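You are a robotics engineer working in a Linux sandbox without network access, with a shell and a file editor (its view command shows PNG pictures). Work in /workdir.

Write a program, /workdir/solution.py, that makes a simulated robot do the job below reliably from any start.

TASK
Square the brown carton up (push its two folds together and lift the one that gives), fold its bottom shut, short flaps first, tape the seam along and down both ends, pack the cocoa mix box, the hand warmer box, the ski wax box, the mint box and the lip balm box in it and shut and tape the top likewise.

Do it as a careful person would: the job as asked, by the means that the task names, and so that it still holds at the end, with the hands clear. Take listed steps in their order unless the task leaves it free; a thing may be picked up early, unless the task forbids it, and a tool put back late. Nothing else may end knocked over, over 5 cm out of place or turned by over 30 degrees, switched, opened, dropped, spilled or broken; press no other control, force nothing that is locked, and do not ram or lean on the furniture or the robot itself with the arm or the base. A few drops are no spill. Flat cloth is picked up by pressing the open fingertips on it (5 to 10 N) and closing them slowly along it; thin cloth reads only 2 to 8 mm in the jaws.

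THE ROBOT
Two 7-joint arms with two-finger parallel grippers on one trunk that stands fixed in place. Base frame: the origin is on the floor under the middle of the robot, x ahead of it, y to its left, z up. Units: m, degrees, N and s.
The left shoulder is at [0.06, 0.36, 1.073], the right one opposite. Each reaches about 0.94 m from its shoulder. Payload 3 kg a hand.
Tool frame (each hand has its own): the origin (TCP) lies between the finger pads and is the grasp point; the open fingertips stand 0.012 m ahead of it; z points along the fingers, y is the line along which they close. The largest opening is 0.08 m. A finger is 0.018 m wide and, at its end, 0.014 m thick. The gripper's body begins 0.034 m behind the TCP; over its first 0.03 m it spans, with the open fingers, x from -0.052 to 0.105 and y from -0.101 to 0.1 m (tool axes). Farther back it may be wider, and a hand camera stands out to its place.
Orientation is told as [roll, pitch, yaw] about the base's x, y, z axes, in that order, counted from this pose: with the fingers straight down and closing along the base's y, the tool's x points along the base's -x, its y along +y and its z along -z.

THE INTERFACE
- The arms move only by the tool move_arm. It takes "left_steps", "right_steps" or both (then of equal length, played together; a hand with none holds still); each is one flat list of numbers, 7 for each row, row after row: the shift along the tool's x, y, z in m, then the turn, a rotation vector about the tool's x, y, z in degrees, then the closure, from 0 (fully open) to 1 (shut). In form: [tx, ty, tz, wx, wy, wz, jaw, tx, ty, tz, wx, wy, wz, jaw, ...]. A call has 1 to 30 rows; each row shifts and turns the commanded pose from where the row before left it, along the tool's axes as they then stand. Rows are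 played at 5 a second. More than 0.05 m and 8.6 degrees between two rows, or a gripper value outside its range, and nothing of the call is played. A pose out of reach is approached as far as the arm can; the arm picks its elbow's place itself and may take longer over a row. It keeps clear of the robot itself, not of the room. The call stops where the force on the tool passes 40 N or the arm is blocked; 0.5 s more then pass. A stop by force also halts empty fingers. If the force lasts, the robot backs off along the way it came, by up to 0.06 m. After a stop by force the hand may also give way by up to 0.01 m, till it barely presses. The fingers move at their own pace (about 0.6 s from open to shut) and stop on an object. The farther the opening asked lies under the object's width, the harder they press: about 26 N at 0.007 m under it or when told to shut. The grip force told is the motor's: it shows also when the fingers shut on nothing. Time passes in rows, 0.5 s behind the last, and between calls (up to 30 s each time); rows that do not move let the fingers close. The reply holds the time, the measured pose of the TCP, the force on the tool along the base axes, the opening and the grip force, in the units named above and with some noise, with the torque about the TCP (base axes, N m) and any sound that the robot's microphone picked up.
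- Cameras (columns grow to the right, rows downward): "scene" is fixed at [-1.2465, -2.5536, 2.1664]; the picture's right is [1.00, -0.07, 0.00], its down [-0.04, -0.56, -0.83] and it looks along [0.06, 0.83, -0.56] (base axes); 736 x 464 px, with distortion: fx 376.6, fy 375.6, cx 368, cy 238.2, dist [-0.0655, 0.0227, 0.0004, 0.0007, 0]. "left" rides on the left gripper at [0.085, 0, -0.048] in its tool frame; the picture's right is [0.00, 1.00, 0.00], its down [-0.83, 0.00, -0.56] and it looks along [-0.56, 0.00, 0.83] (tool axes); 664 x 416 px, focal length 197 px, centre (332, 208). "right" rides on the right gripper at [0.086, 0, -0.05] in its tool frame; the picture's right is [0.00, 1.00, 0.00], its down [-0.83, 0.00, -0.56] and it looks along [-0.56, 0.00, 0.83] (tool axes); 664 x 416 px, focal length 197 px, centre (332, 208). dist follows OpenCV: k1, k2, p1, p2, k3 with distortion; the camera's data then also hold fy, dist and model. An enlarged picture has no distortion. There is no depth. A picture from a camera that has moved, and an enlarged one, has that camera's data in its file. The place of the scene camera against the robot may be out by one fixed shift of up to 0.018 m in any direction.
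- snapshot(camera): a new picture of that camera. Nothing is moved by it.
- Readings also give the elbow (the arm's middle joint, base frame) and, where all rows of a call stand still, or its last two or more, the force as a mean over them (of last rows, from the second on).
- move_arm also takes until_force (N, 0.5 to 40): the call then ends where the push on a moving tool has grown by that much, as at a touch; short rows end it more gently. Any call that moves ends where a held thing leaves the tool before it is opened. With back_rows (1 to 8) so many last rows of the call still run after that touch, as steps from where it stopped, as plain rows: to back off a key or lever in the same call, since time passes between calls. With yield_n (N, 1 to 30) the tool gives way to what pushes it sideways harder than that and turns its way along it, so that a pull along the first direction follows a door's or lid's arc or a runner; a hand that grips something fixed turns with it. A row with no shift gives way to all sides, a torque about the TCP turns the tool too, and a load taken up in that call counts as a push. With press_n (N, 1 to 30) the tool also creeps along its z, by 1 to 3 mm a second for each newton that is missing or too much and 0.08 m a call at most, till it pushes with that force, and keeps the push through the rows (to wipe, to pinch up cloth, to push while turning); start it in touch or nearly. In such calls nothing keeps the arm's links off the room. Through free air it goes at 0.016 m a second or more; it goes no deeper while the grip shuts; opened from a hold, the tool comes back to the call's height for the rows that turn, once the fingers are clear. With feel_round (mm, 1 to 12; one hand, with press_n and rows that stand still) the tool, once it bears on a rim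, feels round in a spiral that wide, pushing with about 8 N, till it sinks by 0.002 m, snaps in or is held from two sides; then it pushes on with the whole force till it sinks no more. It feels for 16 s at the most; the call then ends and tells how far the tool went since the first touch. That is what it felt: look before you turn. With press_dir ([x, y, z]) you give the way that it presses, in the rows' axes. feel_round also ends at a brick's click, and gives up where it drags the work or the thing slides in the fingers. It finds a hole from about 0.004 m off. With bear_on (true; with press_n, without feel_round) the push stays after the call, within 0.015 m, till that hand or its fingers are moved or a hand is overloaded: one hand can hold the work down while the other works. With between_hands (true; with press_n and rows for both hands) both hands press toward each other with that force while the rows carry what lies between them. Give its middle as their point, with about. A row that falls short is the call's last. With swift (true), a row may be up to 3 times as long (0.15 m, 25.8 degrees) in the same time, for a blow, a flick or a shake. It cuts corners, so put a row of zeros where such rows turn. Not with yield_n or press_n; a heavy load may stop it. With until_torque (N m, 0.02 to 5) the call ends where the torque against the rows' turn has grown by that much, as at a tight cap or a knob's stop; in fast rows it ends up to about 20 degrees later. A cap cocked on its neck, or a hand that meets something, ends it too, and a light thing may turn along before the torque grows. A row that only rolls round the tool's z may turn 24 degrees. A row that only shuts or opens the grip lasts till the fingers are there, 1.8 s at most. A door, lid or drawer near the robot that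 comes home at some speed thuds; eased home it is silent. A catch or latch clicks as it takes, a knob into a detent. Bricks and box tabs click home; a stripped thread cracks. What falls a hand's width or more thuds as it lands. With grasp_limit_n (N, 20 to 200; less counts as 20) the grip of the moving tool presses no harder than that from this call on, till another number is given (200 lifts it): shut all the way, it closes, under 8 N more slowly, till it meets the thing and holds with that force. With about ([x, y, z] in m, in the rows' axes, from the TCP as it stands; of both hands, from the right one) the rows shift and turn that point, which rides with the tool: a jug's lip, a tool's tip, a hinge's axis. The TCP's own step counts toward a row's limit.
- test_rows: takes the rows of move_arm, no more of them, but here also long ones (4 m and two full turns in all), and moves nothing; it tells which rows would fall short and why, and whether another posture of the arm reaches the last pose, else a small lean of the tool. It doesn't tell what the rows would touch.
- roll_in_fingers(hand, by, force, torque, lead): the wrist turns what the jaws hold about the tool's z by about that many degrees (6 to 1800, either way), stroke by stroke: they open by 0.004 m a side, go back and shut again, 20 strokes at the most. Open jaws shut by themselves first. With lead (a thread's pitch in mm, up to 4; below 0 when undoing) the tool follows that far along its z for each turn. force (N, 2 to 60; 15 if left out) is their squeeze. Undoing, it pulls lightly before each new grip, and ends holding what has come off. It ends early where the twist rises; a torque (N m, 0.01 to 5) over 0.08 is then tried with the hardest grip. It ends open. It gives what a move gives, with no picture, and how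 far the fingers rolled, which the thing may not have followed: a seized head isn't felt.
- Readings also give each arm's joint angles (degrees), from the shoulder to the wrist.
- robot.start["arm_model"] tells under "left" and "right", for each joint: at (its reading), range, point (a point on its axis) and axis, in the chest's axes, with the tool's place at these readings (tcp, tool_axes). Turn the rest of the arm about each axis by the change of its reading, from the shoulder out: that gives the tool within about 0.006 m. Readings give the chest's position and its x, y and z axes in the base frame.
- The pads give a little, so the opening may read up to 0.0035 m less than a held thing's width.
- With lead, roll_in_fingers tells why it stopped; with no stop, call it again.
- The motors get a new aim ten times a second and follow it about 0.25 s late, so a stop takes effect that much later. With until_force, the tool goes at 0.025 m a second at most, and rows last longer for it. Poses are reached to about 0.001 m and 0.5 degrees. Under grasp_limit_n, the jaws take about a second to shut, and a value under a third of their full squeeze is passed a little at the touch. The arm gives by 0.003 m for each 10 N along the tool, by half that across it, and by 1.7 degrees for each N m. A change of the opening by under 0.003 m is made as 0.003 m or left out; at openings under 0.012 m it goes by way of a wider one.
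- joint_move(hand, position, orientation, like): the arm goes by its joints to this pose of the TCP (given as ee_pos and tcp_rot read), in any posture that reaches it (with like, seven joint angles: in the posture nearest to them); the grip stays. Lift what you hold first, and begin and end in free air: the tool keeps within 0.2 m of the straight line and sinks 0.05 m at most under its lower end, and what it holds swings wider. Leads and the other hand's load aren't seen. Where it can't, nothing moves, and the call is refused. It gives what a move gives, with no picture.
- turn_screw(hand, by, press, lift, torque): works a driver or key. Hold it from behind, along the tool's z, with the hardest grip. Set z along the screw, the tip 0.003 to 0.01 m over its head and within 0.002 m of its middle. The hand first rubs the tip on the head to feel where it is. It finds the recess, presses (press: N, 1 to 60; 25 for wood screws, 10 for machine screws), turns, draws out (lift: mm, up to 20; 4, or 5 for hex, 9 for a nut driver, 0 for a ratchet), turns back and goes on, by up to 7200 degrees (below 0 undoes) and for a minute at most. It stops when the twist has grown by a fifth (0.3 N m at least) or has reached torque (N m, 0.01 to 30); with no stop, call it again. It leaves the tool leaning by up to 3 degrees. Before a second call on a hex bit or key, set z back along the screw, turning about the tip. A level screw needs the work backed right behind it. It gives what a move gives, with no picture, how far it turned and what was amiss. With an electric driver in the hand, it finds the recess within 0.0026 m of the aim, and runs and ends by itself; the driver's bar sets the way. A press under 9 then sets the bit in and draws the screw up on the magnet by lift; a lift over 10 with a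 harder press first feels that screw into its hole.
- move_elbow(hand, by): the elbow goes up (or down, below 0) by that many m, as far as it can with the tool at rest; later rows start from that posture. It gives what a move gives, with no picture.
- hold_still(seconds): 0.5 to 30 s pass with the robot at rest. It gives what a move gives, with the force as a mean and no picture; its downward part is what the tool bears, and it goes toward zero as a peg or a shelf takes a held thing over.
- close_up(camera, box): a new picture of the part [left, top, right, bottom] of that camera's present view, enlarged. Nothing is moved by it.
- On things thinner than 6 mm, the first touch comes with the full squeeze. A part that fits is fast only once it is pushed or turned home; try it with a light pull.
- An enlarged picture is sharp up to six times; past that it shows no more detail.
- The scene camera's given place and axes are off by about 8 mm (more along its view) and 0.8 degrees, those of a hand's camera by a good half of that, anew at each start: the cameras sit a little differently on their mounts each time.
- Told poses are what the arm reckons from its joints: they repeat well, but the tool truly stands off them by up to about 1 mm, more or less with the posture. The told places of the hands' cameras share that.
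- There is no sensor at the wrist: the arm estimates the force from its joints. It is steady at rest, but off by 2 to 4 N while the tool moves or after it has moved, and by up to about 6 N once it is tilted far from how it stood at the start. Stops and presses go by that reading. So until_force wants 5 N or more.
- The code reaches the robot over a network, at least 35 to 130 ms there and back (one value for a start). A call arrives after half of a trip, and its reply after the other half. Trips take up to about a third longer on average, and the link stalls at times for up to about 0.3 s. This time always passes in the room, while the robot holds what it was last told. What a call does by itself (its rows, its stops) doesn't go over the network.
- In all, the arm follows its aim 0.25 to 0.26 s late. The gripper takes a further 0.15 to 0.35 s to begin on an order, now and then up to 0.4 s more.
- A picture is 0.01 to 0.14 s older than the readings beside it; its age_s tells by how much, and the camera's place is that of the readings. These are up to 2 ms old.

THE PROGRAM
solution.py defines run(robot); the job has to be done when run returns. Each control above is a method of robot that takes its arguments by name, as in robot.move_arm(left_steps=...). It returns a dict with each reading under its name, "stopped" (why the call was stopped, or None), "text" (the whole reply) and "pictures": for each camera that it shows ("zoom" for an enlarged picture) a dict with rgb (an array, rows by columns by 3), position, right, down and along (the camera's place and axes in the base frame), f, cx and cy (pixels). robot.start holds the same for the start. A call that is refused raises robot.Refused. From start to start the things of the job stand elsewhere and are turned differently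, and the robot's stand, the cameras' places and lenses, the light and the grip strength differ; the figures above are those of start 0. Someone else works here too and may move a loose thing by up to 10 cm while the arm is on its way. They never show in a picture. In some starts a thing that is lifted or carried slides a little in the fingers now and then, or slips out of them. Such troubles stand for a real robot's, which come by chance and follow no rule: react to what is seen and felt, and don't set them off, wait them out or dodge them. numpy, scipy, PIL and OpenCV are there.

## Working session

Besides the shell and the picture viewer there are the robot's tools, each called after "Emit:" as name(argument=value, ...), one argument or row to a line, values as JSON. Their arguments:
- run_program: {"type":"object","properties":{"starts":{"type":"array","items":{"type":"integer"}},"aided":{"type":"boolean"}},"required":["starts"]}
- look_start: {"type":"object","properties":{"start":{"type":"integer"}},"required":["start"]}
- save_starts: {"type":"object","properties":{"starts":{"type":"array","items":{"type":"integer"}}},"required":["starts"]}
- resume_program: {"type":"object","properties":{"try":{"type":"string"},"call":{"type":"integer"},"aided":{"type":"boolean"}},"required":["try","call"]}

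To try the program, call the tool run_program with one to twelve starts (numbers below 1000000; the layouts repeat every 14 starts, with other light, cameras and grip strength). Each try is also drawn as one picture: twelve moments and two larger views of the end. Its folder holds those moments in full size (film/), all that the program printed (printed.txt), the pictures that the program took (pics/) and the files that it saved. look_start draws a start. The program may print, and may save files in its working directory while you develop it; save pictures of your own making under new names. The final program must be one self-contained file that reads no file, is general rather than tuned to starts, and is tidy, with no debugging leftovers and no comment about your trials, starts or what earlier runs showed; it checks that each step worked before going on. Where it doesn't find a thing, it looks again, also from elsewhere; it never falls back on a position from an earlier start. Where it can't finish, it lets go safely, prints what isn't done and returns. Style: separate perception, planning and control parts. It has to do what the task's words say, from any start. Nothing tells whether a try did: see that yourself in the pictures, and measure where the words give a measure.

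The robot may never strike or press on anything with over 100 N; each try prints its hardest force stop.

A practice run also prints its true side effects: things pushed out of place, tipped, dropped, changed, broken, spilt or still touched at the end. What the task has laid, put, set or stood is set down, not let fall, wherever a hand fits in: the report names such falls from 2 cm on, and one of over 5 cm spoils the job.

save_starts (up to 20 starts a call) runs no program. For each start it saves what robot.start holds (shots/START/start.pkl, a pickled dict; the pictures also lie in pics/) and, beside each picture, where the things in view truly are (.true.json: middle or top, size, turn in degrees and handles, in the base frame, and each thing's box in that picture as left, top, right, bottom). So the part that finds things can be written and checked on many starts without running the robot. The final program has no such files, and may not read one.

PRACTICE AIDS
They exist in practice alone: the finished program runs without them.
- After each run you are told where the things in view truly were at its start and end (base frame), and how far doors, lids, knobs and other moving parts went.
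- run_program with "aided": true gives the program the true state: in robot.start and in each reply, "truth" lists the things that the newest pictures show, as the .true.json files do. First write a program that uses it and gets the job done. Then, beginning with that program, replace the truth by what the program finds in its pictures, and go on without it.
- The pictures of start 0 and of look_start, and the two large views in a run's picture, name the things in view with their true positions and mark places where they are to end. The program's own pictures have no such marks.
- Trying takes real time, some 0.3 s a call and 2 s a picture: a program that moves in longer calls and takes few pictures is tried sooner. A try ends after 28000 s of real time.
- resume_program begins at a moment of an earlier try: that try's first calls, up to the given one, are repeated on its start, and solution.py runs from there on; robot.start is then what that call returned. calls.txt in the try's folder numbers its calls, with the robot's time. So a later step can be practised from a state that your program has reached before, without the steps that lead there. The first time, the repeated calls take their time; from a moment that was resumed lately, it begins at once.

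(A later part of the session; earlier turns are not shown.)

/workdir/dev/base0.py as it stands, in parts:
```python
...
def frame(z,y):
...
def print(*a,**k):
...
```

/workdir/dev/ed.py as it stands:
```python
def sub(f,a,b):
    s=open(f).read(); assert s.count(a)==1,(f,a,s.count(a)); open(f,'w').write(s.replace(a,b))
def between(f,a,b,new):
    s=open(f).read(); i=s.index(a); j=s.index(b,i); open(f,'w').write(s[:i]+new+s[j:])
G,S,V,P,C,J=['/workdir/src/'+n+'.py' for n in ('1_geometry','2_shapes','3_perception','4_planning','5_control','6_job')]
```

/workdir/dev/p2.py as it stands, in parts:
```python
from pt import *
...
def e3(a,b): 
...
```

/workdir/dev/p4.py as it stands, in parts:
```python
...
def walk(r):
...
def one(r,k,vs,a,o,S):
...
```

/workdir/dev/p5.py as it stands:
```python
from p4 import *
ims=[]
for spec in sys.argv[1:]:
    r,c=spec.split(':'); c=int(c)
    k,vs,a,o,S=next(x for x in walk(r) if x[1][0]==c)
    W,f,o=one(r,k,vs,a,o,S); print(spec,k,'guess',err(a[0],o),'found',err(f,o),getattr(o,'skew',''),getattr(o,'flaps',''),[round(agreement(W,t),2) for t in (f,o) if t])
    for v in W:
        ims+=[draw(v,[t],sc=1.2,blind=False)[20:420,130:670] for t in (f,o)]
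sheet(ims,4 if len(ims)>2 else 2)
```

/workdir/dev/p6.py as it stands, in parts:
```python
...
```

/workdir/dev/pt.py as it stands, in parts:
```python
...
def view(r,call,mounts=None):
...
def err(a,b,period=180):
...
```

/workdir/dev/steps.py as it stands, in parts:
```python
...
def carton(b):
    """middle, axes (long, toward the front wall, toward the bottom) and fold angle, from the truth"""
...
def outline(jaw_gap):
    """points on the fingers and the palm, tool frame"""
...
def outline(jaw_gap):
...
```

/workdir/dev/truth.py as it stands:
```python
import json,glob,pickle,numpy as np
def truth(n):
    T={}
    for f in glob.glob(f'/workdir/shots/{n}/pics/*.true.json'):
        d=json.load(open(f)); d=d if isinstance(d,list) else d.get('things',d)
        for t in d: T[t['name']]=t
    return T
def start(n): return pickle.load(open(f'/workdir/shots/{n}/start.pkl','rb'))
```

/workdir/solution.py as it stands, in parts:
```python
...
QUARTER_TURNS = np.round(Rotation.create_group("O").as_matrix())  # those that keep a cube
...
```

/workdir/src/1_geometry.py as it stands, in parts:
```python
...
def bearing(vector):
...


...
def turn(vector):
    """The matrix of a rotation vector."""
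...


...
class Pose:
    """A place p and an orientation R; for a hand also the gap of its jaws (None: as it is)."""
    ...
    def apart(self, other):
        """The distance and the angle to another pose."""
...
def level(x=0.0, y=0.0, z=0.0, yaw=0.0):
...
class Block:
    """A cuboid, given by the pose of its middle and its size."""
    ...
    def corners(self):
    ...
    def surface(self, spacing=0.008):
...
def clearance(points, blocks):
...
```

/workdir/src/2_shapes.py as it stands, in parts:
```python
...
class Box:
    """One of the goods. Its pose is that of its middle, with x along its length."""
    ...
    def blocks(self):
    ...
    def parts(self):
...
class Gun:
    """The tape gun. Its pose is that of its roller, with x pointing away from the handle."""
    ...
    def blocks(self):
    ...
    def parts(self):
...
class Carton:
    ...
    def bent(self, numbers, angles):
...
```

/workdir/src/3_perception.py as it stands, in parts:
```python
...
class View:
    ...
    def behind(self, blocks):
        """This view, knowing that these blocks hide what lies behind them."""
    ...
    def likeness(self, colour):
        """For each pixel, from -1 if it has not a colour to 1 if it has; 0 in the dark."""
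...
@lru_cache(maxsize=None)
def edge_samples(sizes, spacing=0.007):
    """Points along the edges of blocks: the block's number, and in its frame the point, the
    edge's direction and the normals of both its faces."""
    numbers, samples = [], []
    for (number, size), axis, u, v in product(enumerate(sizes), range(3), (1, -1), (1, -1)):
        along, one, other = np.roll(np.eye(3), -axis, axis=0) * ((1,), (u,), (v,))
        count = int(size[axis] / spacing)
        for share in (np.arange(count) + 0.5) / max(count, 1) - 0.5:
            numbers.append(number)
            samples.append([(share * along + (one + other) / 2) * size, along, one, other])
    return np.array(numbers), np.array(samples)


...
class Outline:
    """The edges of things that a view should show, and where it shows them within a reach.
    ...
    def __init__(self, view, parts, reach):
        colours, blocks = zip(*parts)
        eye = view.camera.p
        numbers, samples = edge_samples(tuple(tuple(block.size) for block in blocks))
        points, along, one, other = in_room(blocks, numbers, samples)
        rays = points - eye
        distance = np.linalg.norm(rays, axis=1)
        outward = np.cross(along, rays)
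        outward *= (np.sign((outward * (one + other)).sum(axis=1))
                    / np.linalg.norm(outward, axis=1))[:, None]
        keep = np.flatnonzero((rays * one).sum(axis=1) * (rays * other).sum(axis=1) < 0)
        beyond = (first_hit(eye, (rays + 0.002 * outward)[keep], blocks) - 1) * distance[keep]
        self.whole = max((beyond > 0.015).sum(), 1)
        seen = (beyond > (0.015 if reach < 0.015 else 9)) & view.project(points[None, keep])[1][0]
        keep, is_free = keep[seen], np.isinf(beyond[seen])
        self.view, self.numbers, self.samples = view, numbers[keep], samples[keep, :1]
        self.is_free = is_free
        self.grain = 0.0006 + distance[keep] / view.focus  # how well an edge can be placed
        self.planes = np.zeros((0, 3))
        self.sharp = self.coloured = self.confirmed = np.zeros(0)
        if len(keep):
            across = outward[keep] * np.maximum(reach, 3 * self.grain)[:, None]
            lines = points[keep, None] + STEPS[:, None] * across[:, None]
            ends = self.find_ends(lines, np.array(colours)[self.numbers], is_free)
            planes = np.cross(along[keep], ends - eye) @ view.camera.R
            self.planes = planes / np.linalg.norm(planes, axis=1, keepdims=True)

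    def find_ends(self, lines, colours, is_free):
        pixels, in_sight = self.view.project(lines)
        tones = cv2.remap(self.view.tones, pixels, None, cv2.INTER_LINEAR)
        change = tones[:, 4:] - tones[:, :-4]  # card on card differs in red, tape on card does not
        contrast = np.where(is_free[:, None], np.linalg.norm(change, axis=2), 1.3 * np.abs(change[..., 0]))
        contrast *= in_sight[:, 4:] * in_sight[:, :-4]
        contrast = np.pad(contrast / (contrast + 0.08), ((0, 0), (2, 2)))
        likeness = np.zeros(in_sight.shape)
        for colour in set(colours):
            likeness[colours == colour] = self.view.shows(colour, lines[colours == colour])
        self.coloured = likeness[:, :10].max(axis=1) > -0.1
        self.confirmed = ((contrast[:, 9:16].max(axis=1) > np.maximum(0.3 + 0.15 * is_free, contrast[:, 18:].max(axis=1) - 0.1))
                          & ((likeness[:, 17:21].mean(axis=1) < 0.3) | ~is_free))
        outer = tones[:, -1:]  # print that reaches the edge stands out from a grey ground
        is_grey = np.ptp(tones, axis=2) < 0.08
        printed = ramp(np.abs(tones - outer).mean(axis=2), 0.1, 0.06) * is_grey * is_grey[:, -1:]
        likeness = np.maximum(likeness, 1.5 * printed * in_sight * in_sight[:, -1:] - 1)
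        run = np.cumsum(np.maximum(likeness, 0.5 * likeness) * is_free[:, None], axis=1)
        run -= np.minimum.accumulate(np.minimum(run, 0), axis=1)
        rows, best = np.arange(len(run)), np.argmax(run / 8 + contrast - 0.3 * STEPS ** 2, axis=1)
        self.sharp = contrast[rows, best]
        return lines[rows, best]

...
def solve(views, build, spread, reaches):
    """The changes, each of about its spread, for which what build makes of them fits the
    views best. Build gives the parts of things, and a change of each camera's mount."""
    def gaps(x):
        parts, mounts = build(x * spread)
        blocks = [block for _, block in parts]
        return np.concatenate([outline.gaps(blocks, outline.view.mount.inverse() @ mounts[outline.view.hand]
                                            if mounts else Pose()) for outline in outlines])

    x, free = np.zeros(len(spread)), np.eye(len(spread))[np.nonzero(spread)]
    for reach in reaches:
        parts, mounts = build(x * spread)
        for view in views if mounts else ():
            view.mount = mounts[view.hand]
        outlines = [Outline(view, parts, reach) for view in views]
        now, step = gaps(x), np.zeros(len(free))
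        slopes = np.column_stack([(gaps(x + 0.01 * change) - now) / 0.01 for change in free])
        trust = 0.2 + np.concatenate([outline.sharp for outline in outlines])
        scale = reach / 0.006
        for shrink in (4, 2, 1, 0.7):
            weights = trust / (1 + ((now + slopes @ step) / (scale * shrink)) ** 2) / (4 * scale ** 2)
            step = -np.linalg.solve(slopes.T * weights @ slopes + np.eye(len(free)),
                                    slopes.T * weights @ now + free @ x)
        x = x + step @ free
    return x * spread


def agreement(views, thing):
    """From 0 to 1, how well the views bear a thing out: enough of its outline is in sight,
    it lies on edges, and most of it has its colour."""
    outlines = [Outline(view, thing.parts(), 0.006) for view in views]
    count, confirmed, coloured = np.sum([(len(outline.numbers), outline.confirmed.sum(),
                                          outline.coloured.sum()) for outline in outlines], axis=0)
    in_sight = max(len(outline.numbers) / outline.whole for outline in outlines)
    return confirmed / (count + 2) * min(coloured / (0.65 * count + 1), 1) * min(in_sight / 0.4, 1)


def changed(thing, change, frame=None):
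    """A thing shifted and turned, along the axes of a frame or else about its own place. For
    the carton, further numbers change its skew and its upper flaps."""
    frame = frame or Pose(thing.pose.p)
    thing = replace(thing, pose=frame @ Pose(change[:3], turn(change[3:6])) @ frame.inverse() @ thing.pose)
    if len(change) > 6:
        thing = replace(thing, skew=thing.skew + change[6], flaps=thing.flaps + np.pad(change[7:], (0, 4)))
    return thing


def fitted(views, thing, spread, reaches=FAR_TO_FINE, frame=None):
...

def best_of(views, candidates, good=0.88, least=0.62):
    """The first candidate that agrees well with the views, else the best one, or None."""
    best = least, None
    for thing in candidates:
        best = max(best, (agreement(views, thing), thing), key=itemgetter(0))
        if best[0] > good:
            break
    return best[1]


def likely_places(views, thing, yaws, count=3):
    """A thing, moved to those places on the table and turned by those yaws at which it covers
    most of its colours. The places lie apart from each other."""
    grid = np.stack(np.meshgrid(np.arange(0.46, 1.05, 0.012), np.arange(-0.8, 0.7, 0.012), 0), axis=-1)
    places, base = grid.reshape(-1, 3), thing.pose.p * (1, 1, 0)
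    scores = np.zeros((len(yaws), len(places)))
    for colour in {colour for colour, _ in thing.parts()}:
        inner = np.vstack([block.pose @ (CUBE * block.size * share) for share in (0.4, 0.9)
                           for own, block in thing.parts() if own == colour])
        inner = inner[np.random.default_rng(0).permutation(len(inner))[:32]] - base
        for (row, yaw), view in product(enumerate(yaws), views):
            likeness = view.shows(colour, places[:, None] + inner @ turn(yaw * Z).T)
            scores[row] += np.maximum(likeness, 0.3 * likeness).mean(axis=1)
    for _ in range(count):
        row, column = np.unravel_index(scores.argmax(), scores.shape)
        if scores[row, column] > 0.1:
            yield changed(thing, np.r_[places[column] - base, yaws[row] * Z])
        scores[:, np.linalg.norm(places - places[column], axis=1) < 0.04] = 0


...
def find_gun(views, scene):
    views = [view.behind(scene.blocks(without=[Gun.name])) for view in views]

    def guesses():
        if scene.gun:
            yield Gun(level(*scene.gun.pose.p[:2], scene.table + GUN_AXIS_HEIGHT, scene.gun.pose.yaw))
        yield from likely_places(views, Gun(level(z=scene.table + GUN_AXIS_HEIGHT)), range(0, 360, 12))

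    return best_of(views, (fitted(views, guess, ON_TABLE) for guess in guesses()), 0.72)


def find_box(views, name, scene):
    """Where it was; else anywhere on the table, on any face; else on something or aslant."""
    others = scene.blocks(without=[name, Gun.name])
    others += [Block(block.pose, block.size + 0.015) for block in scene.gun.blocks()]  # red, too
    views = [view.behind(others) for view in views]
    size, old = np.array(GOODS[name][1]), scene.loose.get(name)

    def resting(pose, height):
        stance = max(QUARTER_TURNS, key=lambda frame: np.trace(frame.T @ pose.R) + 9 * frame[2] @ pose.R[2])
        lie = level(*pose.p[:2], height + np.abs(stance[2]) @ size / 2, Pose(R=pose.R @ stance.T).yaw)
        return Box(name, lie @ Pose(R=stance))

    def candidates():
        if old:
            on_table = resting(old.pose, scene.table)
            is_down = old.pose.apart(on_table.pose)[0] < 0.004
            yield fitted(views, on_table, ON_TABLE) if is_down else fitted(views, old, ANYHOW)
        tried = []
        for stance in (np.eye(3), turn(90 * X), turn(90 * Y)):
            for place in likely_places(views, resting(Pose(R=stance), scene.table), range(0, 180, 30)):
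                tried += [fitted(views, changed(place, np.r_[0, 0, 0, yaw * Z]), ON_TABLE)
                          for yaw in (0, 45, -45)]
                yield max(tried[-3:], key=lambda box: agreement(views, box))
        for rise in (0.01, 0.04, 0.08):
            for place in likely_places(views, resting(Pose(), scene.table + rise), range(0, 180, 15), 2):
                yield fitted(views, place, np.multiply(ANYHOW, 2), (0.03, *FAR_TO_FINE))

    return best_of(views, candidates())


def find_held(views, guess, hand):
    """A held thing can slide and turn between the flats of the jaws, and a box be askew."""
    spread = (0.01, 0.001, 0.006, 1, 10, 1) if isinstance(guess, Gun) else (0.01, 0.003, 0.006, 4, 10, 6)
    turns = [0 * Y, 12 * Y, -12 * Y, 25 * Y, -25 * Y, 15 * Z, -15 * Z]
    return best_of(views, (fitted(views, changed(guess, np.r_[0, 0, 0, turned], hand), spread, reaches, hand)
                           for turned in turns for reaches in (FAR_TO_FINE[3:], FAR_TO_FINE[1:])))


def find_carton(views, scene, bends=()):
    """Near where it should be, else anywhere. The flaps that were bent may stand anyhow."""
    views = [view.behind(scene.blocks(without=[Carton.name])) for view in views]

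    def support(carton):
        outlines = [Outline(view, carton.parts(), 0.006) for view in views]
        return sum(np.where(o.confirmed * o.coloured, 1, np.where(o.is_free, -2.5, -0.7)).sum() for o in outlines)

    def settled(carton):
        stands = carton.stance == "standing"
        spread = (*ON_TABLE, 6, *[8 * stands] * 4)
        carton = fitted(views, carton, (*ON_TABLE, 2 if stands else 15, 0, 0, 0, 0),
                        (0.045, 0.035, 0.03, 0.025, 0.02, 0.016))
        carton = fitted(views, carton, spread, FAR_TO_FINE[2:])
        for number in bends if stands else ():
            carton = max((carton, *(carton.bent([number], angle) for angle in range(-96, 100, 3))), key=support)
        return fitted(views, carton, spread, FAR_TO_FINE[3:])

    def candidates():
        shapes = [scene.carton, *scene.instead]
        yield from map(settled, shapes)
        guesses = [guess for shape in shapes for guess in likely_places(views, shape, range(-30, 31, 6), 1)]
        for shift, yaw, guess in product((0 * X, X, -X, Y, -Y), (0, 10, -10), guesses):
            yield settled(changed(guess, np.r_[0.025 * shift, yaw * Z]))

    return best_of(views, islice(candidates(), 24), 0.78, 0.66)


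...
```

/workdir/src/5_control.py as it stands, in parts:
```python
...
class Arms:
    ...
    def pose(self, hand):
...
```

```bash
cd /workdir/dev && python3 - <<'E'
from ed import *
between(V,'def find_box','def find_carton','''def resting(box, height):
    """A box let down or raised to a height, and laid level on its lowest face."""
    stance = max(QUARTER_TURNS, key=lambda frame: frame[2] @ box.pose.R[2])
    lie = level(*box.pose.p[:2], height + np.abs(stance[2]) @ box.size / 2,
                bearing(box.pose.R @ stance[0]))
    return Box(box.name, lie @ Pose(R=stance))


def find_box(views, name, scene):
    """Where it was; else anywhere on the table, on any face; else on something or aslant."""
    others = scene.blocks(without=[name, Gun.name])
    gun = [Block(block.pose, block.size + 0.015) for block in scene.gun.blocks()]  # red, too
    views = [view.behind(others + gun) for view in views]

    def underside(box):
        return box.blocks()[0].corners()[:, 2].min()

    def is_borne(box):
        rise = underside(box) - scene.table
        return -0.008 < rise and (rise < 0.008 or clearance(box.blocks()[0].surface(), others) < 0.01)

    def candidates():
        if name in scene.loose:
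            old = scene.loose[name]
            height = underside(old) if underside(old) > scene.table + 0.005 else scene.table
            yield fitted(views, resting(old, height), ON_TABLE)
            if height > scene.table or old.pose.apart(resting(old, height).pose)[1] > 5:
                yield fitted(views, old, ANYHOW)
        for stance in (np.eye(3), turn(90 * X), turn(90 * Y)):
            lying = resting(Box(name, Pose(R=stance)), scene.table)
            for place, yaw in product(likely_places(views, lying, range(0, 180, 30)), (0, 45, -45)):
                yield fitted(views, changed(place, np.r_[0, 0, 0, yaw * Z]), ON_TABLE)
        for rise in (0.01, 0.04, 0.08):
            raised = resting(Box(name, Pose()), scene.table + rise)
            for place in likely_places(views, raised, range(0, 180, 15), 2):
                yield fitted(views, place, np.multiply(ANYHOW, 2), (0.03, *FAR_TO_FINE))

    return best_of(views, filter(is_borne, candidates()))


def find_held(views, guess, hand):
    """A held thing can slide and turn between the flats of the jaws, and a box be askew."""
    spread = (0.01, 0.001, 0.006, 1, 10, 1) if isinstance(guess, Gun) else (0.01, 0.003, 0.004, 4, 6, 6)

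    def candidates():
        yield guess
        for turned in (0 * Y, 12 * Y, -12 * Y, 25 * Y, -25 * Y, 15 * Z, -15 * Z):
            for reaches in (FAR_TO_FINE[3:], FAR_TO_FINE[1:]):
                yield fitted(views, changed(guess, np.r_[0, 0, 0, turned], hand), spread, reaches, hand)

    return best_of(views, candidates())


''')
between(V,'def best_of','def likely_places','''def best_of(views, candidates, good=0.9, least=0.62):
    """The first candidate that agrees well with the views, else the best one, or None. The
    likelier ones come first, so a later one has to be clearly better."""
    best, to_beat = None, least
    for thing in candidates:
        score = agreement(views, thing)
        if score > to_beat:
            best, to_beat = thing, score + 0.04
        if to_beat > good + 0.04:
            break
    return best


''')
sub(V,"np.arange(0.46, 1.05, 0.012), np.arange(-0.8, 0.7, 0.012)","np.arange(0.5, 1.02, 0.012), np.arange(-0.66, 0.55, 0.012)")
E
python3 p4.py box,held 3 | grep -v "tape gun"; python3 p6.py box 0.1; python3 - <<'E'
from truth import *
for n in range(14):
    T=truth(n); print(n,[ (k[:4],np.round(T[k]['centre'][:2],2).tolist()) for k in T if 'box' in k or 'gun' in k])
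E
```

```text
50_0 15 median [0.84 0.31 0.   0.   0.95 0.05] min ag 0
  51_6 held [306] lip balm  -1.6,0.6,5.1 yaw-1.0 ang20 ag0.92 0.1s
51_6 27 median [1.3  0.36 0.   0.   0.94 0.05] min ag 0
  51_9 held [33] cocoa mi  0.8,1.4,0.9 yaw-3.6 ang4 ag0.92 0.0s
  51_9 held [46] ski wax   -0.9,1.4,3.2 yaw-2.4 ang7 ag0.92 0.1s
  51_9 box [250, 251] lip balm  4.1,-1.5,-3.9 yaw-0.2 ang2 ag0.95 0.7s
51_9 37 median [1.33 0.58 0.   0.   0.96 0.09] min ag 0
  51_1 held [33] lip balm  -0.1,-0.6,0.1 yaw-12.1 ang14 ag0.91 0.1s
  51_1 box [143, 144] ski wax   -1.8,-2.6,-0.4 yaw1.7 ang2 ag0.85 0.9s
51_1 31 median [1.48 1.22 0.   0.   0.95 0.09] min ag 0.83
  51_3 box [189, 190] mint box  -2.0,2.5,0.0 yaw1.3 ang1 ag0.96 0.1s
  51_3 box [270, 271] mint box  -1.7,3.0,0.0 yaw1.4 ang1 ag0.94 0.1s
  51_3 box [438, 439] mint box  -1.6,2.8,0.0 yaw1.7 ang2 ag0.96 0.1s
51_3 34 median [1.51 0.4  0.   0.   0.95 0.1 ] min ag 0
57_2 9 median [0.97 0.15 0.   0.   0.95 0.05] min ag 0.89
51_6 [245] cocoa mi [-0.021  0.035 -1.986] 1.8,0.5,-7.4 yaw-0.4 0.94 0.96
51_6 [278] ski wax  [ 0.03   0.091 -5.396] -3.8,-0.8,-7.4 yaw-1.0 0.87 0.93
51_6 [296] mint box [-0.09   0.035 -0.004] -15.1,-3.1,-7.4 yaw-13.0 0.92 0.89
51_6 [312] lip balm [ 0.059 -0.02  10.309] 1.8,0.1,5.5 yaw-0.2 0.92 0.94
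51_9 [250, 251] lip balm [-0.034  0.05  18.642] 4.1,-1.5,-3.9 yaw-0.2 0.95 0.89
51_9 [296] cocoa mi [ 0.053  0.021 -2.809] -0.1,-1.0,7.6 yaw-2.4 0.83 0.96
51_1 [119, 120] hand war [-0.064 -0.034 18.497] NONE None 0.73
51_1 [131, 132] hand war [  0.009  -0.094 -14.904] NONE None 0.8
51_1 [143, 144] hand war [  0.059   0.039 -12.111] NONE None 0.79
51_1 [155, 156] hand war [ 0.029 -0.049 -6.978] NONE None 0.8
10 117 0.2 1.1
0 [('coco', [0.78, 0.18]), ('hand', [0.76, 0.28]), ('ski ', [0.65, 0.17]), ('mint', [0.68, -0.38]), ('lip ', [0.86, -0.37])]
1 [('coco', [0.85, 0.26]), ('hand', [0.69, 0.3]), ('ski ', [0.73, 0.17]), ('mint', [0.67, -0.41]), ('lip ', [0.87, -0.26]), ('red ', [0.8, -0.55])]
2 [('coco', [0.81, 0.17]), ('hand', [0.8, 0.36]), ('ski ', [0.68, 0.27]), ('mint', [0.65, -0.32]), ('lip ', [0.77, -0.32]), ('red ', [0.83, -0.47])]
3 [('coco', [0.9, 0.12]), ('hand', [0.86, 0.25]), ('ski ', [0.71, 0.27]), ('mint', [0.77, -0.26]), ('lip ', [0.59, -0.27]), ('red ', [0.74, -0.4])]
4 [('coco', [0.88, 0.18]), ('hand', [0.76, 0.17]), ('ski ', [0.66, 0.26]), ('mint', [0.65, -0.34]), ('lip ', [0.86, -0.38])]
5 [('coco', [0.8, 0.14]), ('hand', [0.75, 0.33]), ('ski ', [0.67, 0.18]), ('mint', [0.76, -0.39]), ('lip ', [0.86, -0.36]), ('red ', [0.71, -0.54])]
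6 [('coco', [0.86, 0.24]), ('hand', [0.72, 0.29]), ('ski ', [0.59, 0.29]), ('mint', [0.75, -0.29]), ('lip ', [0.89, -0.19]), ('red ', [0.71, -0.43])]
7 [('coco', [0.81, 0.28]), ('hand', [0.64, 0.28]), ('ski ', [0.7, 0.18]), ('mint', [0.6, -0.31]), ('lip ', [0.9, -0.24]), ('red ', [0.74, -0.48])]
8 [('coco', [0.77, 0.15]), ('hand', [0.75, 0.28]), ('ski ', [0.61, 0.18]), ('mint', [0.69, -0.38]), ('lip ', [0.83, -0.36]), ('red ', [0.74, -0.5])]
9 [('coco', [0.9, 0.16]), ('hand', [0.61, 0.22]), ('ski ', [0.78, 0.2]), ('mint', [0.71, -0.3]), ('lip ', [0.84, -0.31]), ('red ', [0.72, -0.47])]
10 [('coco', [0.81, 0.25]), ('hand', [0.71, 0.27]), ('ski ', [0.68, 0.14]), ('mint', [0.59, -0.38]), ('lip ', [0.85, -0.34]), ('red ', [0.74, -0.5])]
11 [('coco', [0.89, 0.33]), ('hand', [0.63, 0.37]), ('ski ', [0.64, 0.26]), ('mint', [0.68, -0.3]), ('lip ', [0.86, -0.24]), ('red ', [0.71, -0.42])]
12 [('coco', [0.89, 0.27]), ('hand', [0.66, 0.34]), ('ski ', [0.69, 0.2]), ('mint', [0.6, -0.35]), ('lip ', [0.91, -0.23]), ('red ', [0.78, -0.48])]
13 [('coco', [0.87, 0.19]), ('hand', [0.67, 0.3]), ('ski ', [0.64, 0.19]), ('mint', [0.76, -0.33]), ('lip ', [0.88, -0.3])]
```

```bash
cd /workdir/dev && python3 - <<'E'
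from ed import *
sub(V,"np.arange(-0.66, 0.55, 0.012)","np.arange(-0.7, 0.55, 0.012)")
sub(V,"places, base = grid.reshape(-1, 3), thing.pose.p * (1, 1, 0)","places = grid.reshape(-1, 3)\n    base = np.mean([block.pose.p for block in thing.blocks()], axis=0) * (1, 1, 0)")
sub(V,"yield changed(thing, np.r_[places[column] - base, yaws[row] * Z])","yield changed(thing, np.r_[places[column] - base, yaws[row] * Z], Pose(base))")
E
python3 p5.py 51_6:306 51_9:46 | cut -c1-200; python3 - <<'E'
from p4 import *
for r in RUNS:
    print(r,[(vs[0],round(agreement([view(r,vs[0])],a[0]),2)) for k,vs,a,o,S in walk(r) if k=='held' and isinstance(a[0],Box)])
E
```

```text
51_6:306 held guess 0.4,-0.1,1.8 yaw0.0 found -1.6,0.6,5.1 yaw-1.0   [np.float64(0.92), np.float64(0.68)]
51_9:46 held guess -1.0,0.2,0.6 yaw0.0 found -0.9,1.4,3.2 yaw-2.4   [np.float64(0.92), np.float64(0.92)]
50_0 [(234, np.float64(0.92)), (250, np.float64(0.73))]
51_6 [(33, np.float64(0.92)), (46, np.float64(0.85)), (239, np.float64(0.87)), (255, np.float64(0.84)), (272, np.float64(0.84)), (290, np.float64(0.94)), (306, np.float64(0.64))]
51_9 [(33, np.float64(0.85)), (46, np.float64(0.87)), (60, np.float64(0.94))]
51_1 [(33, np.float64(0.43)), (47, np.float64(0.95)), (61, np.float64(0.59))]
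51_3 [(26, np.float64(0.9)), (39, np.float64(0.89))]
57_2 [(26, np.float64(0.96)), (41, np.float64(0.89)), (55, np.float64(0.94))]
```

View /workdir/v/a.png

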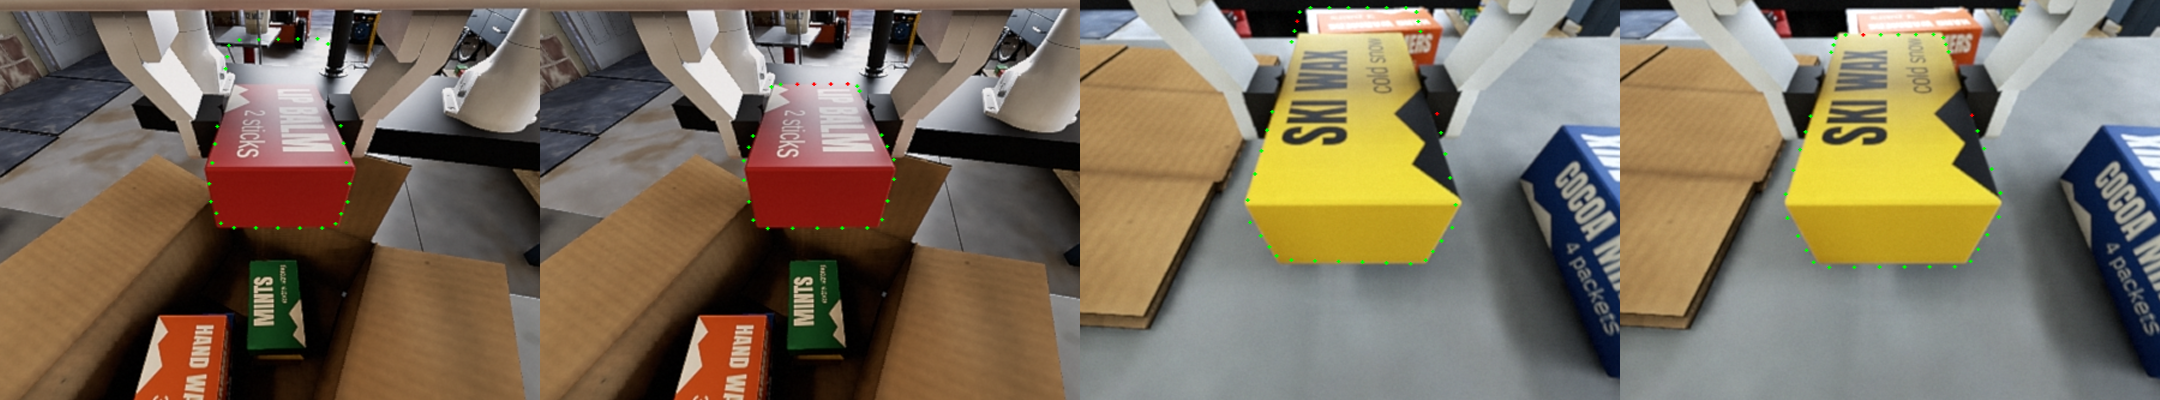

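```bash
cd /workdir/dev && python3 - <<'E'
from ed import *
between(V,"        self.coloured = likeness[:, :10]","        outer = tones",'''        coloured = likeness[:, :10].max(axis=1) > -0.1
        self.confirmed = (coloured & ((likeness[:, 17:21].mean(axis=1) < 0.3) | ~is_free)
                          & (contrast[:, 9:16].max(axis=1)
                             > np.maximum(0.3 + 0.15 * is_free, contrast[:, 18:].max(axis=1) - 0.1)))
''')
sub(V,"self.sharp = contrast[rows, best]","self.trust = (0.2 + contrast[rows, best]) * np.where(coloured, 1, 0.3)")
sub(V,"self.sharp = self.coloured = self.confirmed = np.zeros(0)","self.trust = self.confirmed = np.zeros(0)")
sub(V,"trust = 0.2 + np.concatenate([outline.sharp for outline in outlines])","trust = np.concatenate([outline.trust for outline in outlines])")
between(V,'def agreement','def changed','''def agreement(views, thing):
    """From 0 to 1, how well the views bear a thing out, if they show enough of its outline."""
    outlines = [Outline(view, thing.parts(), 0.006) for view in views]
    confirmed = np.concatenate([outline.confirmed for outline in outlines])
    in_sight = max(len(outline.confirmed) / outline.whole for outline in outlines)
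    return confirmed.sum() / (len(confirmed) + 2) * min(in_sight / 0.4, 1)


''')
sub(V,"o.confirmed * o.coloured","o.confirmed")
sub(V,"def edge_samples(sizes, spacing=0.007):","def edge_samples(sizes):")
sub(V,"    numbers, samples = [], []\n","    numbers, samples, spacing = [], [], 0.004 if len(sizes) == 1 else 0.007\n")
sub(V,"good=0.9, least=0.62","good=0.8, least=0.55")
sub(V,"for guess in guesses()), 0.72)","for guess in guesses()), 0.7)")
sub(V,"24), 0.78, 0.66)","24), 0.76, 0.64)")
E
sed -i 's/ag<0.6/ag<0.7/' p4.py; python3 p4.py box,held,gun,carton 3.5 | grep -v "held.*tape gun"; python3 p4.py there 4;  python3 p6.py box 0.1; python3 p6.py gun 0.1; python3 p2.py 1
```

```text
  50_0 carton [76, 77] carton standing 1.3,0.8,0.0 yaw0.3 skew0.0 fl[0, -2, 0, 0] ang0 ag0.68 3.1s
  50_0 gun [175] tape gun  2.3,3.3,0.1 yaw0.6 ang1 ag0.74 0.1s
50_0 27 median [0.87 0.3  0.   0.   0.86 0.07] min ag 0
  51_6 held [33] lip balm  0.5,-5.6,-6.7 yaw0.6 ang18 ag0.72 0.1s
  51_6 carton [78, 79] carton standing NONE ang0 ag0.00 3.2s
  51_6 carton [117, 118] carton standing 0.7,0.3,0.0 yaw-0.6 skew0.3 fl[1, 0, 2, 1] ang1 ag0.66 19.6s
  51_6 box [261] hand war  13.1,1.6,-11.4 yaw-12.0 ang90 ag0.82 0.3s
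  51_6 held [306] lip balm  -1.2,-0.4,5.3 yaw0.5 ang18 ag0.69 0.1s
51_6 45 median [1.07 0.14 0.   0.   0.82 0.07] min ag 0
  51_9 gun [142] tape gun  2.0,4.3,-0.7 yaw0.7 ang1 ag0.72 0.1s
  51_9 box [304, 305] mint box  0.8,-0.7,-0.8 yaw-0.6 ang5 ag0.80 1.1s
51_9 57 median [1.32 0.23 0.   0.   0.87 0.11] min ag 0
  51_1 held [33] lip balm  -0.2,-0.4,0.3 yaw-11.9 ang14 ag0.91 0.1s
  51_1 carton [93, 94] carton standing NONE ang0 ag0.00 3.3s
  51_1 carton [129, 130] carton standing -0.6,-0.5,0.0 yaw0.0 skew-0.2 fl[-2, 1, -2, 75] ang0 ag0.64 38.7s
  51_1 carton [153, 154] carton standing -0.6,-0.3,0.0 yaw-0.1 skew0.2 fl[-2, 1, -1, -1] ang0 ag0.67 38.9s
51_1 42 median [1.41 0.37 0.   0.   0.89 0.09] min ag 0
  51_3 carton [71, 72] carton standing 0.4,0.4,0.0 yaw0.1 skew0.4 fl[-1, -2, -1, 1] ang0 ag0.67 3.2s
  51_3 gun [174] tape gun  2.8,2.6,0.0 yaw0.4 ang0 ag0.75 0.1s
  51_3 gun [206] tape gun  2.8,2.5,0.0 yaw0.3 ang0 ag0.75 0.1s
  51_3 gun [255] tape gun  3.0,2.6,0.0 yaw0.3 ang0 ag0.73 0.1s
  51_3 gun [287] tape gun  3.1,3.1,0.0 yaw0.3 ang0 ag0.73 0.1s
  51_3 gun [337] tape gun  2.5,2.8,0.0 yaw0.6 ang1 ag0.72 0.1s
  51_3 gun [369] tape gun  3.0,3.2,0.0 yaw0.6 ang1 ag0.73 0.1s
51_3 63 median [1.65 0.26 0.   0.   0.83 0.17] min ag 0
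  57_2 held [55] mint box  -0.7,-1.2,0.6 yaw0.0 ang0 ag0.69 0.1s
57_2 9 median [0.97 0.04 0.   0.   0.87 0.05] min ag 0.69
50_0 11 median [0.83 0.16 0.   0.   0.86 0.12] min ag 0.74
  51_6 there [238] carton standing 0.2,-4.0,0.0 yaw-0.9 skew0.0 fl[0, 0, 0, 0] ang1 ag0.55 0.1s
  51_6 there [254] carton standing -0.4,-3.7,0.0 yaw-0.6 skew0.0 fl[0, 0, 0, 0] ang1 ag0.61 0.1s
51_6 17 median [1.06 0.11 0.   0.   0.84 0.08] min ag 0.55
51_9 9 median [0.82 0.13 0.   0.   0.88 0.13] min ag 0.81
51_1 4 median [0.86 0.2  0.   0.   0.83 0.13] min ag 0.76
  51_3 there [199] carton standing 2.8,0.2,0.0 yaw0.2 skew0.0 fl[0, 0, 0, 0] ang0 ag0.70 0.1s
  51_3 there [280] carton standing 3.0,-0.1,0.0 yaw0.3 skew0.0 fl[0, 0, 0, 0] ang0 ag0.69 0.1s
  51_3 there [362] carton standing 2.0,0.1,0.0 yaw0.4 skew0.0 fl[0, 0, 0, 0] ang0 ag0.69 0.1s
51_3 9 median [1.23 0.25 0.   0.   0.84 0.08] min ag 0.69
57_2 1 median [0.87 0.01 0.   0.   0.99 0.13] min ag 0.99
51_6 [245] cocoa mi [-0.021  0.035 -1.986] 2.3,0.1,-7.4 yaw-1.1 0.85 0.87
51_6 [261] hand war [ -0.036   0.025 -16.37 ] 13.1,1.6,-11.4 yaw-12.0 0.82 0.79
51_6 [278] ski wax  [ 0.03   0.091 -5.396] -4.0,-0.8,-7.4 yaw-1.1 0.89 0.96
51_6 [296] mint box [-0.09   0.035 -0.004] -14.9,-3.3,-7.4 yaw-13.0 0.93 0.83
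51_6 [312] lip balm [ 0.059 -0.02  10.309] -13.6,-354.6,-32.9 yaw-12.0 0.56 0.88
51_1 [119, 120] hand war [-0.064 -0.034 18.497] NONE None 0.63
51_1 [131, 132] hand war [  0.009  -0.094 -14.904] NONE None 0.61
51_1 [143, 144] hand war [  0.059   0.039 -12.111] NONE None 0.61
51_1 [155, 156] hand war [ 0.029 -0.049 -6.978] NONE None 0.61
51_3 [189, 190] cocoa mi [-0.025 -0.084 19.273] NONE None 0.45
10 117 0.3 1.3
0 28 0.7 2.1
50_0 table0.7397 [0.8 0.9 0.9 1.3 0.1 0.7 0.9] 0.1 [0.  0.4 0.7 0.4 0.4 0.2 0.8] [0.96 0.81 0.86 0.87 0.99 0.87 0.98] 7.0
51_6 table0.7372 [1.  0.9 0.5 1.  1.  0.6 1.4] 0.4 [0.  0.8 0.6 0.2 0.7 1.3 0.6] [0.95 0.85 0.86 0.91 0.85 0.93 0.88] 6.3
51_9 table0.7419 [1.1 1.5 0.9 1.4 0.2 0.5 0.4] 0.7 [0.1 0.2 1.9 0.2 0.2 0.1 0.6] [0.9  0.86 0.95 0.81 0.99 0.85 0.87] 6.3
51_1 table0.7448 [0.7 2.8 1.4 1.3 1.8 1.4 2.3] 0.4 [0.1 0.6 0.4 0.1 1.6 0.6 1.4] [0.95 0.89 0.83 0.83 0.99 0.88 0.99] 6.1
51_3 table0.7410 [0.6 1.2 0.6 0.8 0.8 0.4 0.3] 0.0 [0.1 0.5 0.4 0.2 1.1 0.4 1.2] [0.96 0.91 0.93 0.92 0.99 0.91 0.97] 6.1
57_2 table0.7415 [0.3 1.2 1.3 2.4 1.  1.2 1.4] 0.3 [0.2 0.3 0.4 0.7 0.4 0.4 0.3] [0.97 0.81 0.89 0.96 0.91 0.93 0.91] 6.6
57_3 table0.7407 [0.4 0.9 0.6 0.8 0.9 0.5 0.2] 0.1 [0.1 0.4 0.4 0.2 1.3 0.5 1.3] [0.96 0.9  0.94 0.92 0.99 0.92 0.97] 6.2
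57_9 table0.7420 [1.1 1.3 1.  1.2 0.1 0.6 0.5] 0.5 [0.2 0.2 2.2 0.2 0.3 0.1 0.7] [0.9  0.86 0.95 0.81 0.99 0.84 0.87] 6.5
57_1 table0.7442 [0.5 2.7 1.8 1.3 1.7 1.5 2.4] 0.5 [0.1 0.5 0.4 0.1 1.5 0.4 1.3] [0.95 0.88 0.84 0.84 0.98 0.88 0.99] 6.3
```

```bash
cd /workdir/dev && python3 - <<'E'
from ed import *
between(V,"        coloured = likeness[:, :10]","        outer = tones",'''        self.coloured = likeness[:, :10].max(axis=1) > -0.1
        self.confirmed = (((likeness[:, 17:21].mean(axis=1) < 0.3) | ~is_free)
                          & (contrast[:, 9:16].max(axis=1)
                             > np.maximum(0.3 + 0.15 * is_free, contrast[:, 18:].max(axis=1) - 0.1)))
''')
sub(V,"np.where(coloured, 1, 0.3)","np.where(self.coloured, 1, 0.1)")
sub(V,"self.trust = self.confirmed = np.zeros(0)","self.trust = self.coloured = self.confirmed = np.zeros(0)")
between(V,'def agreement','def changed','''def agreement(views, thing):
    """From 0 to 1, how well the views bear a thing out: enough of its outline is in sight,
    it lies on edges, and most of it has its colour."""
    outlines = [Outline(view, thing.parts(), 0.006) for view in views]
    count, confirmed, coloured = np.sum([(len(outline.numbers), outline.confirmed.sum(),
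                                          outline.coloured.sum()) for outline in outlines], axis=0)
    in_sight = max(len(outline.numbers) / outline.whole for outline in outlines)
    return confirmed / (count + 2) * min(coloured / (0.72 * count + 1), 1) * min(in_sight / 0.4, 1)


''')
sub(V,"np.where(o.confirmed, 1,","np.where(o.confirmed * o.coloured, 1,")
sub(V,"good=0.8, least=0.55","good=0.88, least=0.66")
sub(V,"24), 0.76, 0.64)","24), 0.76, 0.66)")
between(V,'''    def candidates():
        yield guess
''','def find_carton','''    turns = [0 * Y, 12 * Y, -12 * Y, 25 * Y, -25 * Y, 15 * Z, -15 * Z]
    return best_of(views, (fitted(views, changed(guess, np.r_[0, 0, 0, turned], hand), spread, reaches, hand)
                           for turned in turns for reaches in (FAR_TO_FINE[3:], FAR_TO_FINE[1:])), 0.62, 0.5)


''')
E
python3 p4.py box,held,gun,carton 3.5 | grep -v "tape gun"; python3 p6.py box 0.1
```

```text
50_0 27 median [0.89 0.32 0.   0.   0.9  0.07] min ag 0
  51_6 box [278] ski wax   -3.1,-0.8,-6.4 yaw-1.1 ang2 ag0.94 0.1s
  51_6 held [306] lip balm  -1.1,-0.4,4.3 yaw0.3 ang12 ag0.70 0.1s
51_6 45 median [1.04 0.16 0.   0.   0.9  0.07] min ag 0
  51_9 held [33] cocoa mi  1.1,1.3,0.5 yaw-4.2 ang4 ag0.96 0.0s
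51_9 57 median [1.33 0.35 0.   0.   0.95 0.11] min ag 0
  51_1 held [33] lip balm  -5.3,6.0,5.1 yaw-0.9 ang2 ag0.71 0.1s
  51_1 carton [129, 130] carton standing -0.7,-0.5,0.0 yaw0.1 skew-0.4 fl[-2, 1, -2, 76] ang0 ag0.76 2.8s
51_1 42 median [1.42 0.5  0.   0.   0.96 0.09] min ag 0.71
51_3 63 median [1.63 0.28 0.   0.   0.85 0.11] min ag 0
  57_2 held [41] lip balm  -2.6,1.1,3.2 yaw-0.4 ang4 ag0.85 0.0s
57_2 9 median [1.27 0.25 0.   0.   0.97 0.06] min ag 0.85
51_6 [245] cocoa mi [-0.021  0.035 -1.986] 2.4,-0.1,-7.4 yaw-1.1 0.93 0.98
51_6 [261] hand war [ -0.036   0.025 -16.37 ] 13.3,1.7,-11.4 yaw-12.0 0.82 0.98
51_6 [278] ski wax  [ 0.03   0.091 -5.396] -5.2,-1.0,-0.2 yaw0.0 0.94 0.96
51_6 [312] lip balm [ 0.059 -0.02  10.309] 1.4,-0.3,4.9 yaw-0.5 0.96 0.93
51_1 [119, 120] hand war [-0.064 -0.034 18.497] NONE None 0.72
51_1 [131, 132] hand war [  0.009  -0.094 -14.904] NONE None 0.71
51_1 [143, 144] hand war [  0.059   0.039 -12.111] NONE None 0.71
51_1 [155, 156] hand war [ 0.029 -0.049 -6.978] NONE None 0.73
51_3 [189, 190] cocoa mi [-0.025 -0.084 19.273] NONE None 0.47
51_3 [352, 353] mint box [ 0.001 -0.061  3.535] -3.2,4.0,0.0 yaw11.6 0.92 0.97
10 117 0.2 1.3
```

```bash
cd /workdir/dev && python3 - <<'E'
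from ed import *
between(V,"    def support(carton):","    def settled",'''    def support(carton, number):
        outlines = [Outline(view, carton.parts(), 0.006) for view in views]
        return sum(np.where(o.confirmed * (o.inside > 0.5), 1, -1.5) @ (o.numbers == 4 + number) for o in outlines)

''')
sub(V,'''            carton = max((carton, *(carton.bent([number], angle) for angle in range(-96, 100, 3))), key=support)''',
'''            carton = max((carton, *(carton.bent([number], angle) for angle in range(-96, 100, 3))),
                         key=lambda bent: support(bent, number))''')
sub(V,"self.coloured = likeness[:, :10].max(axis=1) > -0.1","self.inside = likeness[:, :10].max(axis=1)")
sub(V,"np.where(self.coloured, 1, 0.1)","np.where(self.inside > -0.1, 1, 0.1)")
sub(V,"self.trust = self.coloured = self.confirmed","self.trust = self.inside = self.confirmed")
sub(V,"outline.coloured.sum()","(outline.inside > -0.1).sum()")
sub(V,"1.3 * np.abs(change[..., 0]))","1.3 * np.abs(change_of_value))")
sub(V,'''        change = tones[:, 4:] - tones[:, :-4]  # card on card differs in red, tape on card does not
''','''        change = tones[:, 4:] - tones[:, :-4]  # within a thing only shade counts, not print or tape
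        change_of_value = tones[:, 4:].max(axis=2) - tones[:, :-4].max(axis=2)
''')
sub(V,'''    def candidates():
        if name in scene.loose:
            old = scene.loose[name]
            height = underside(old) if underside(old) > scene.table + 0.005 else scene.table
            yield fitted(views, resting(old, height), ON_TABLE)
            if height > scene.table or old.pose.apart(resting(old, height).pose)[1] > 5:
                yield fitted(views, old, ANYHOW)
''','''    old = scene.loose.get(name)
    if old:
        height = underside(old) if underside(old) > scene.table + 0.005 else scene.table
        box = fitted(views, resting(old, height), ON_TABLE)
        if agreement(views, box) > 0.8:
            return box

    def candidates():
        if old:
            yield from (box, fitted(views, old, ANYHOW))
''')
E
python3 p4.py box,carton 3.5 | grep -v "tape gun"; python3 p6.py box 0.1 | tail -4; cat > p7.py <<'E'
# flap scans from wrong expectations
from p4 import *
rng=np.random.default_rng(1); bad=n=0
for r in RUNS:
    for k,vs,a,o,S in walk(r):
        if k!='carton' or (r=='51_6' and vs[0]>404) or o is None or len(a)<2 or not len(a[1]): continue
        nb=list(a[1])[:2] if len(a[1])==2 else [[0,1],[2,3]][rng.integers(2)]
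        S=replace(S,carton=a[0].bent(nb,rng.choice([-68,0,50,90]))); W,f,o=one(r,k,vs,[a[0],nb],o,S); n+=1
        if f is None or np.abs(f.flaps-o.flaps)[nb].max()>10: bad+=1; print(r,vs,nb,S.carton.flaps[nb],o.flaps[:4].round(),err(f,o))
print(bad,n)
E
python3 p7.py
```

```text
50_0 21 median [0.81 0.31 0.   0.   0.97 0.06] min ag 0.7
  51_6 box [278] ski wax   -5.4,-0.9,-0.4 yaw-0.9 ang1 ag0.86 0.0s
51_6 30 median [0.85 0.15 0.   0.   0.93 0.06] min ag 0.73
51_9 46 median [1.21 0.36 0.   0.   0.97 0.1 ] min ag 0.72
51_1 35 median [1.39 0.7  0.   0.   0.97 0.09] min ag 0.73
51_3 41 median [1.24 0.27 0.   0.   0.96 0.1 ] min ag 0.74
57_2 6 median [1.06 0.05 0.   0.   0.97 0.05] min ag 0.97
51_3 [189, 190] cocoa mi [-0.025 -0.084 19.273] NONE None 0.47
51_3 [270, 271] ski wax  [ -0.063   0.033 -15.092] -2.0,4.8,0.0 yaw-2.2 0.81 0.99
51_3 [352, 353] mint box [ 0.001 -0.061  3.535] -3.2,4.0,0.0 yaw11.6 0.92 0.97
12 117 0.2 1.3
50_0 [87, 88] [0, 1] [0. 0.] [-73. -73.  -1.   0.] NONE
51_3 [82, 83] [0, 1] [0. 0.] [-73. -73.  -0.  -0.] NONE
2 38
```

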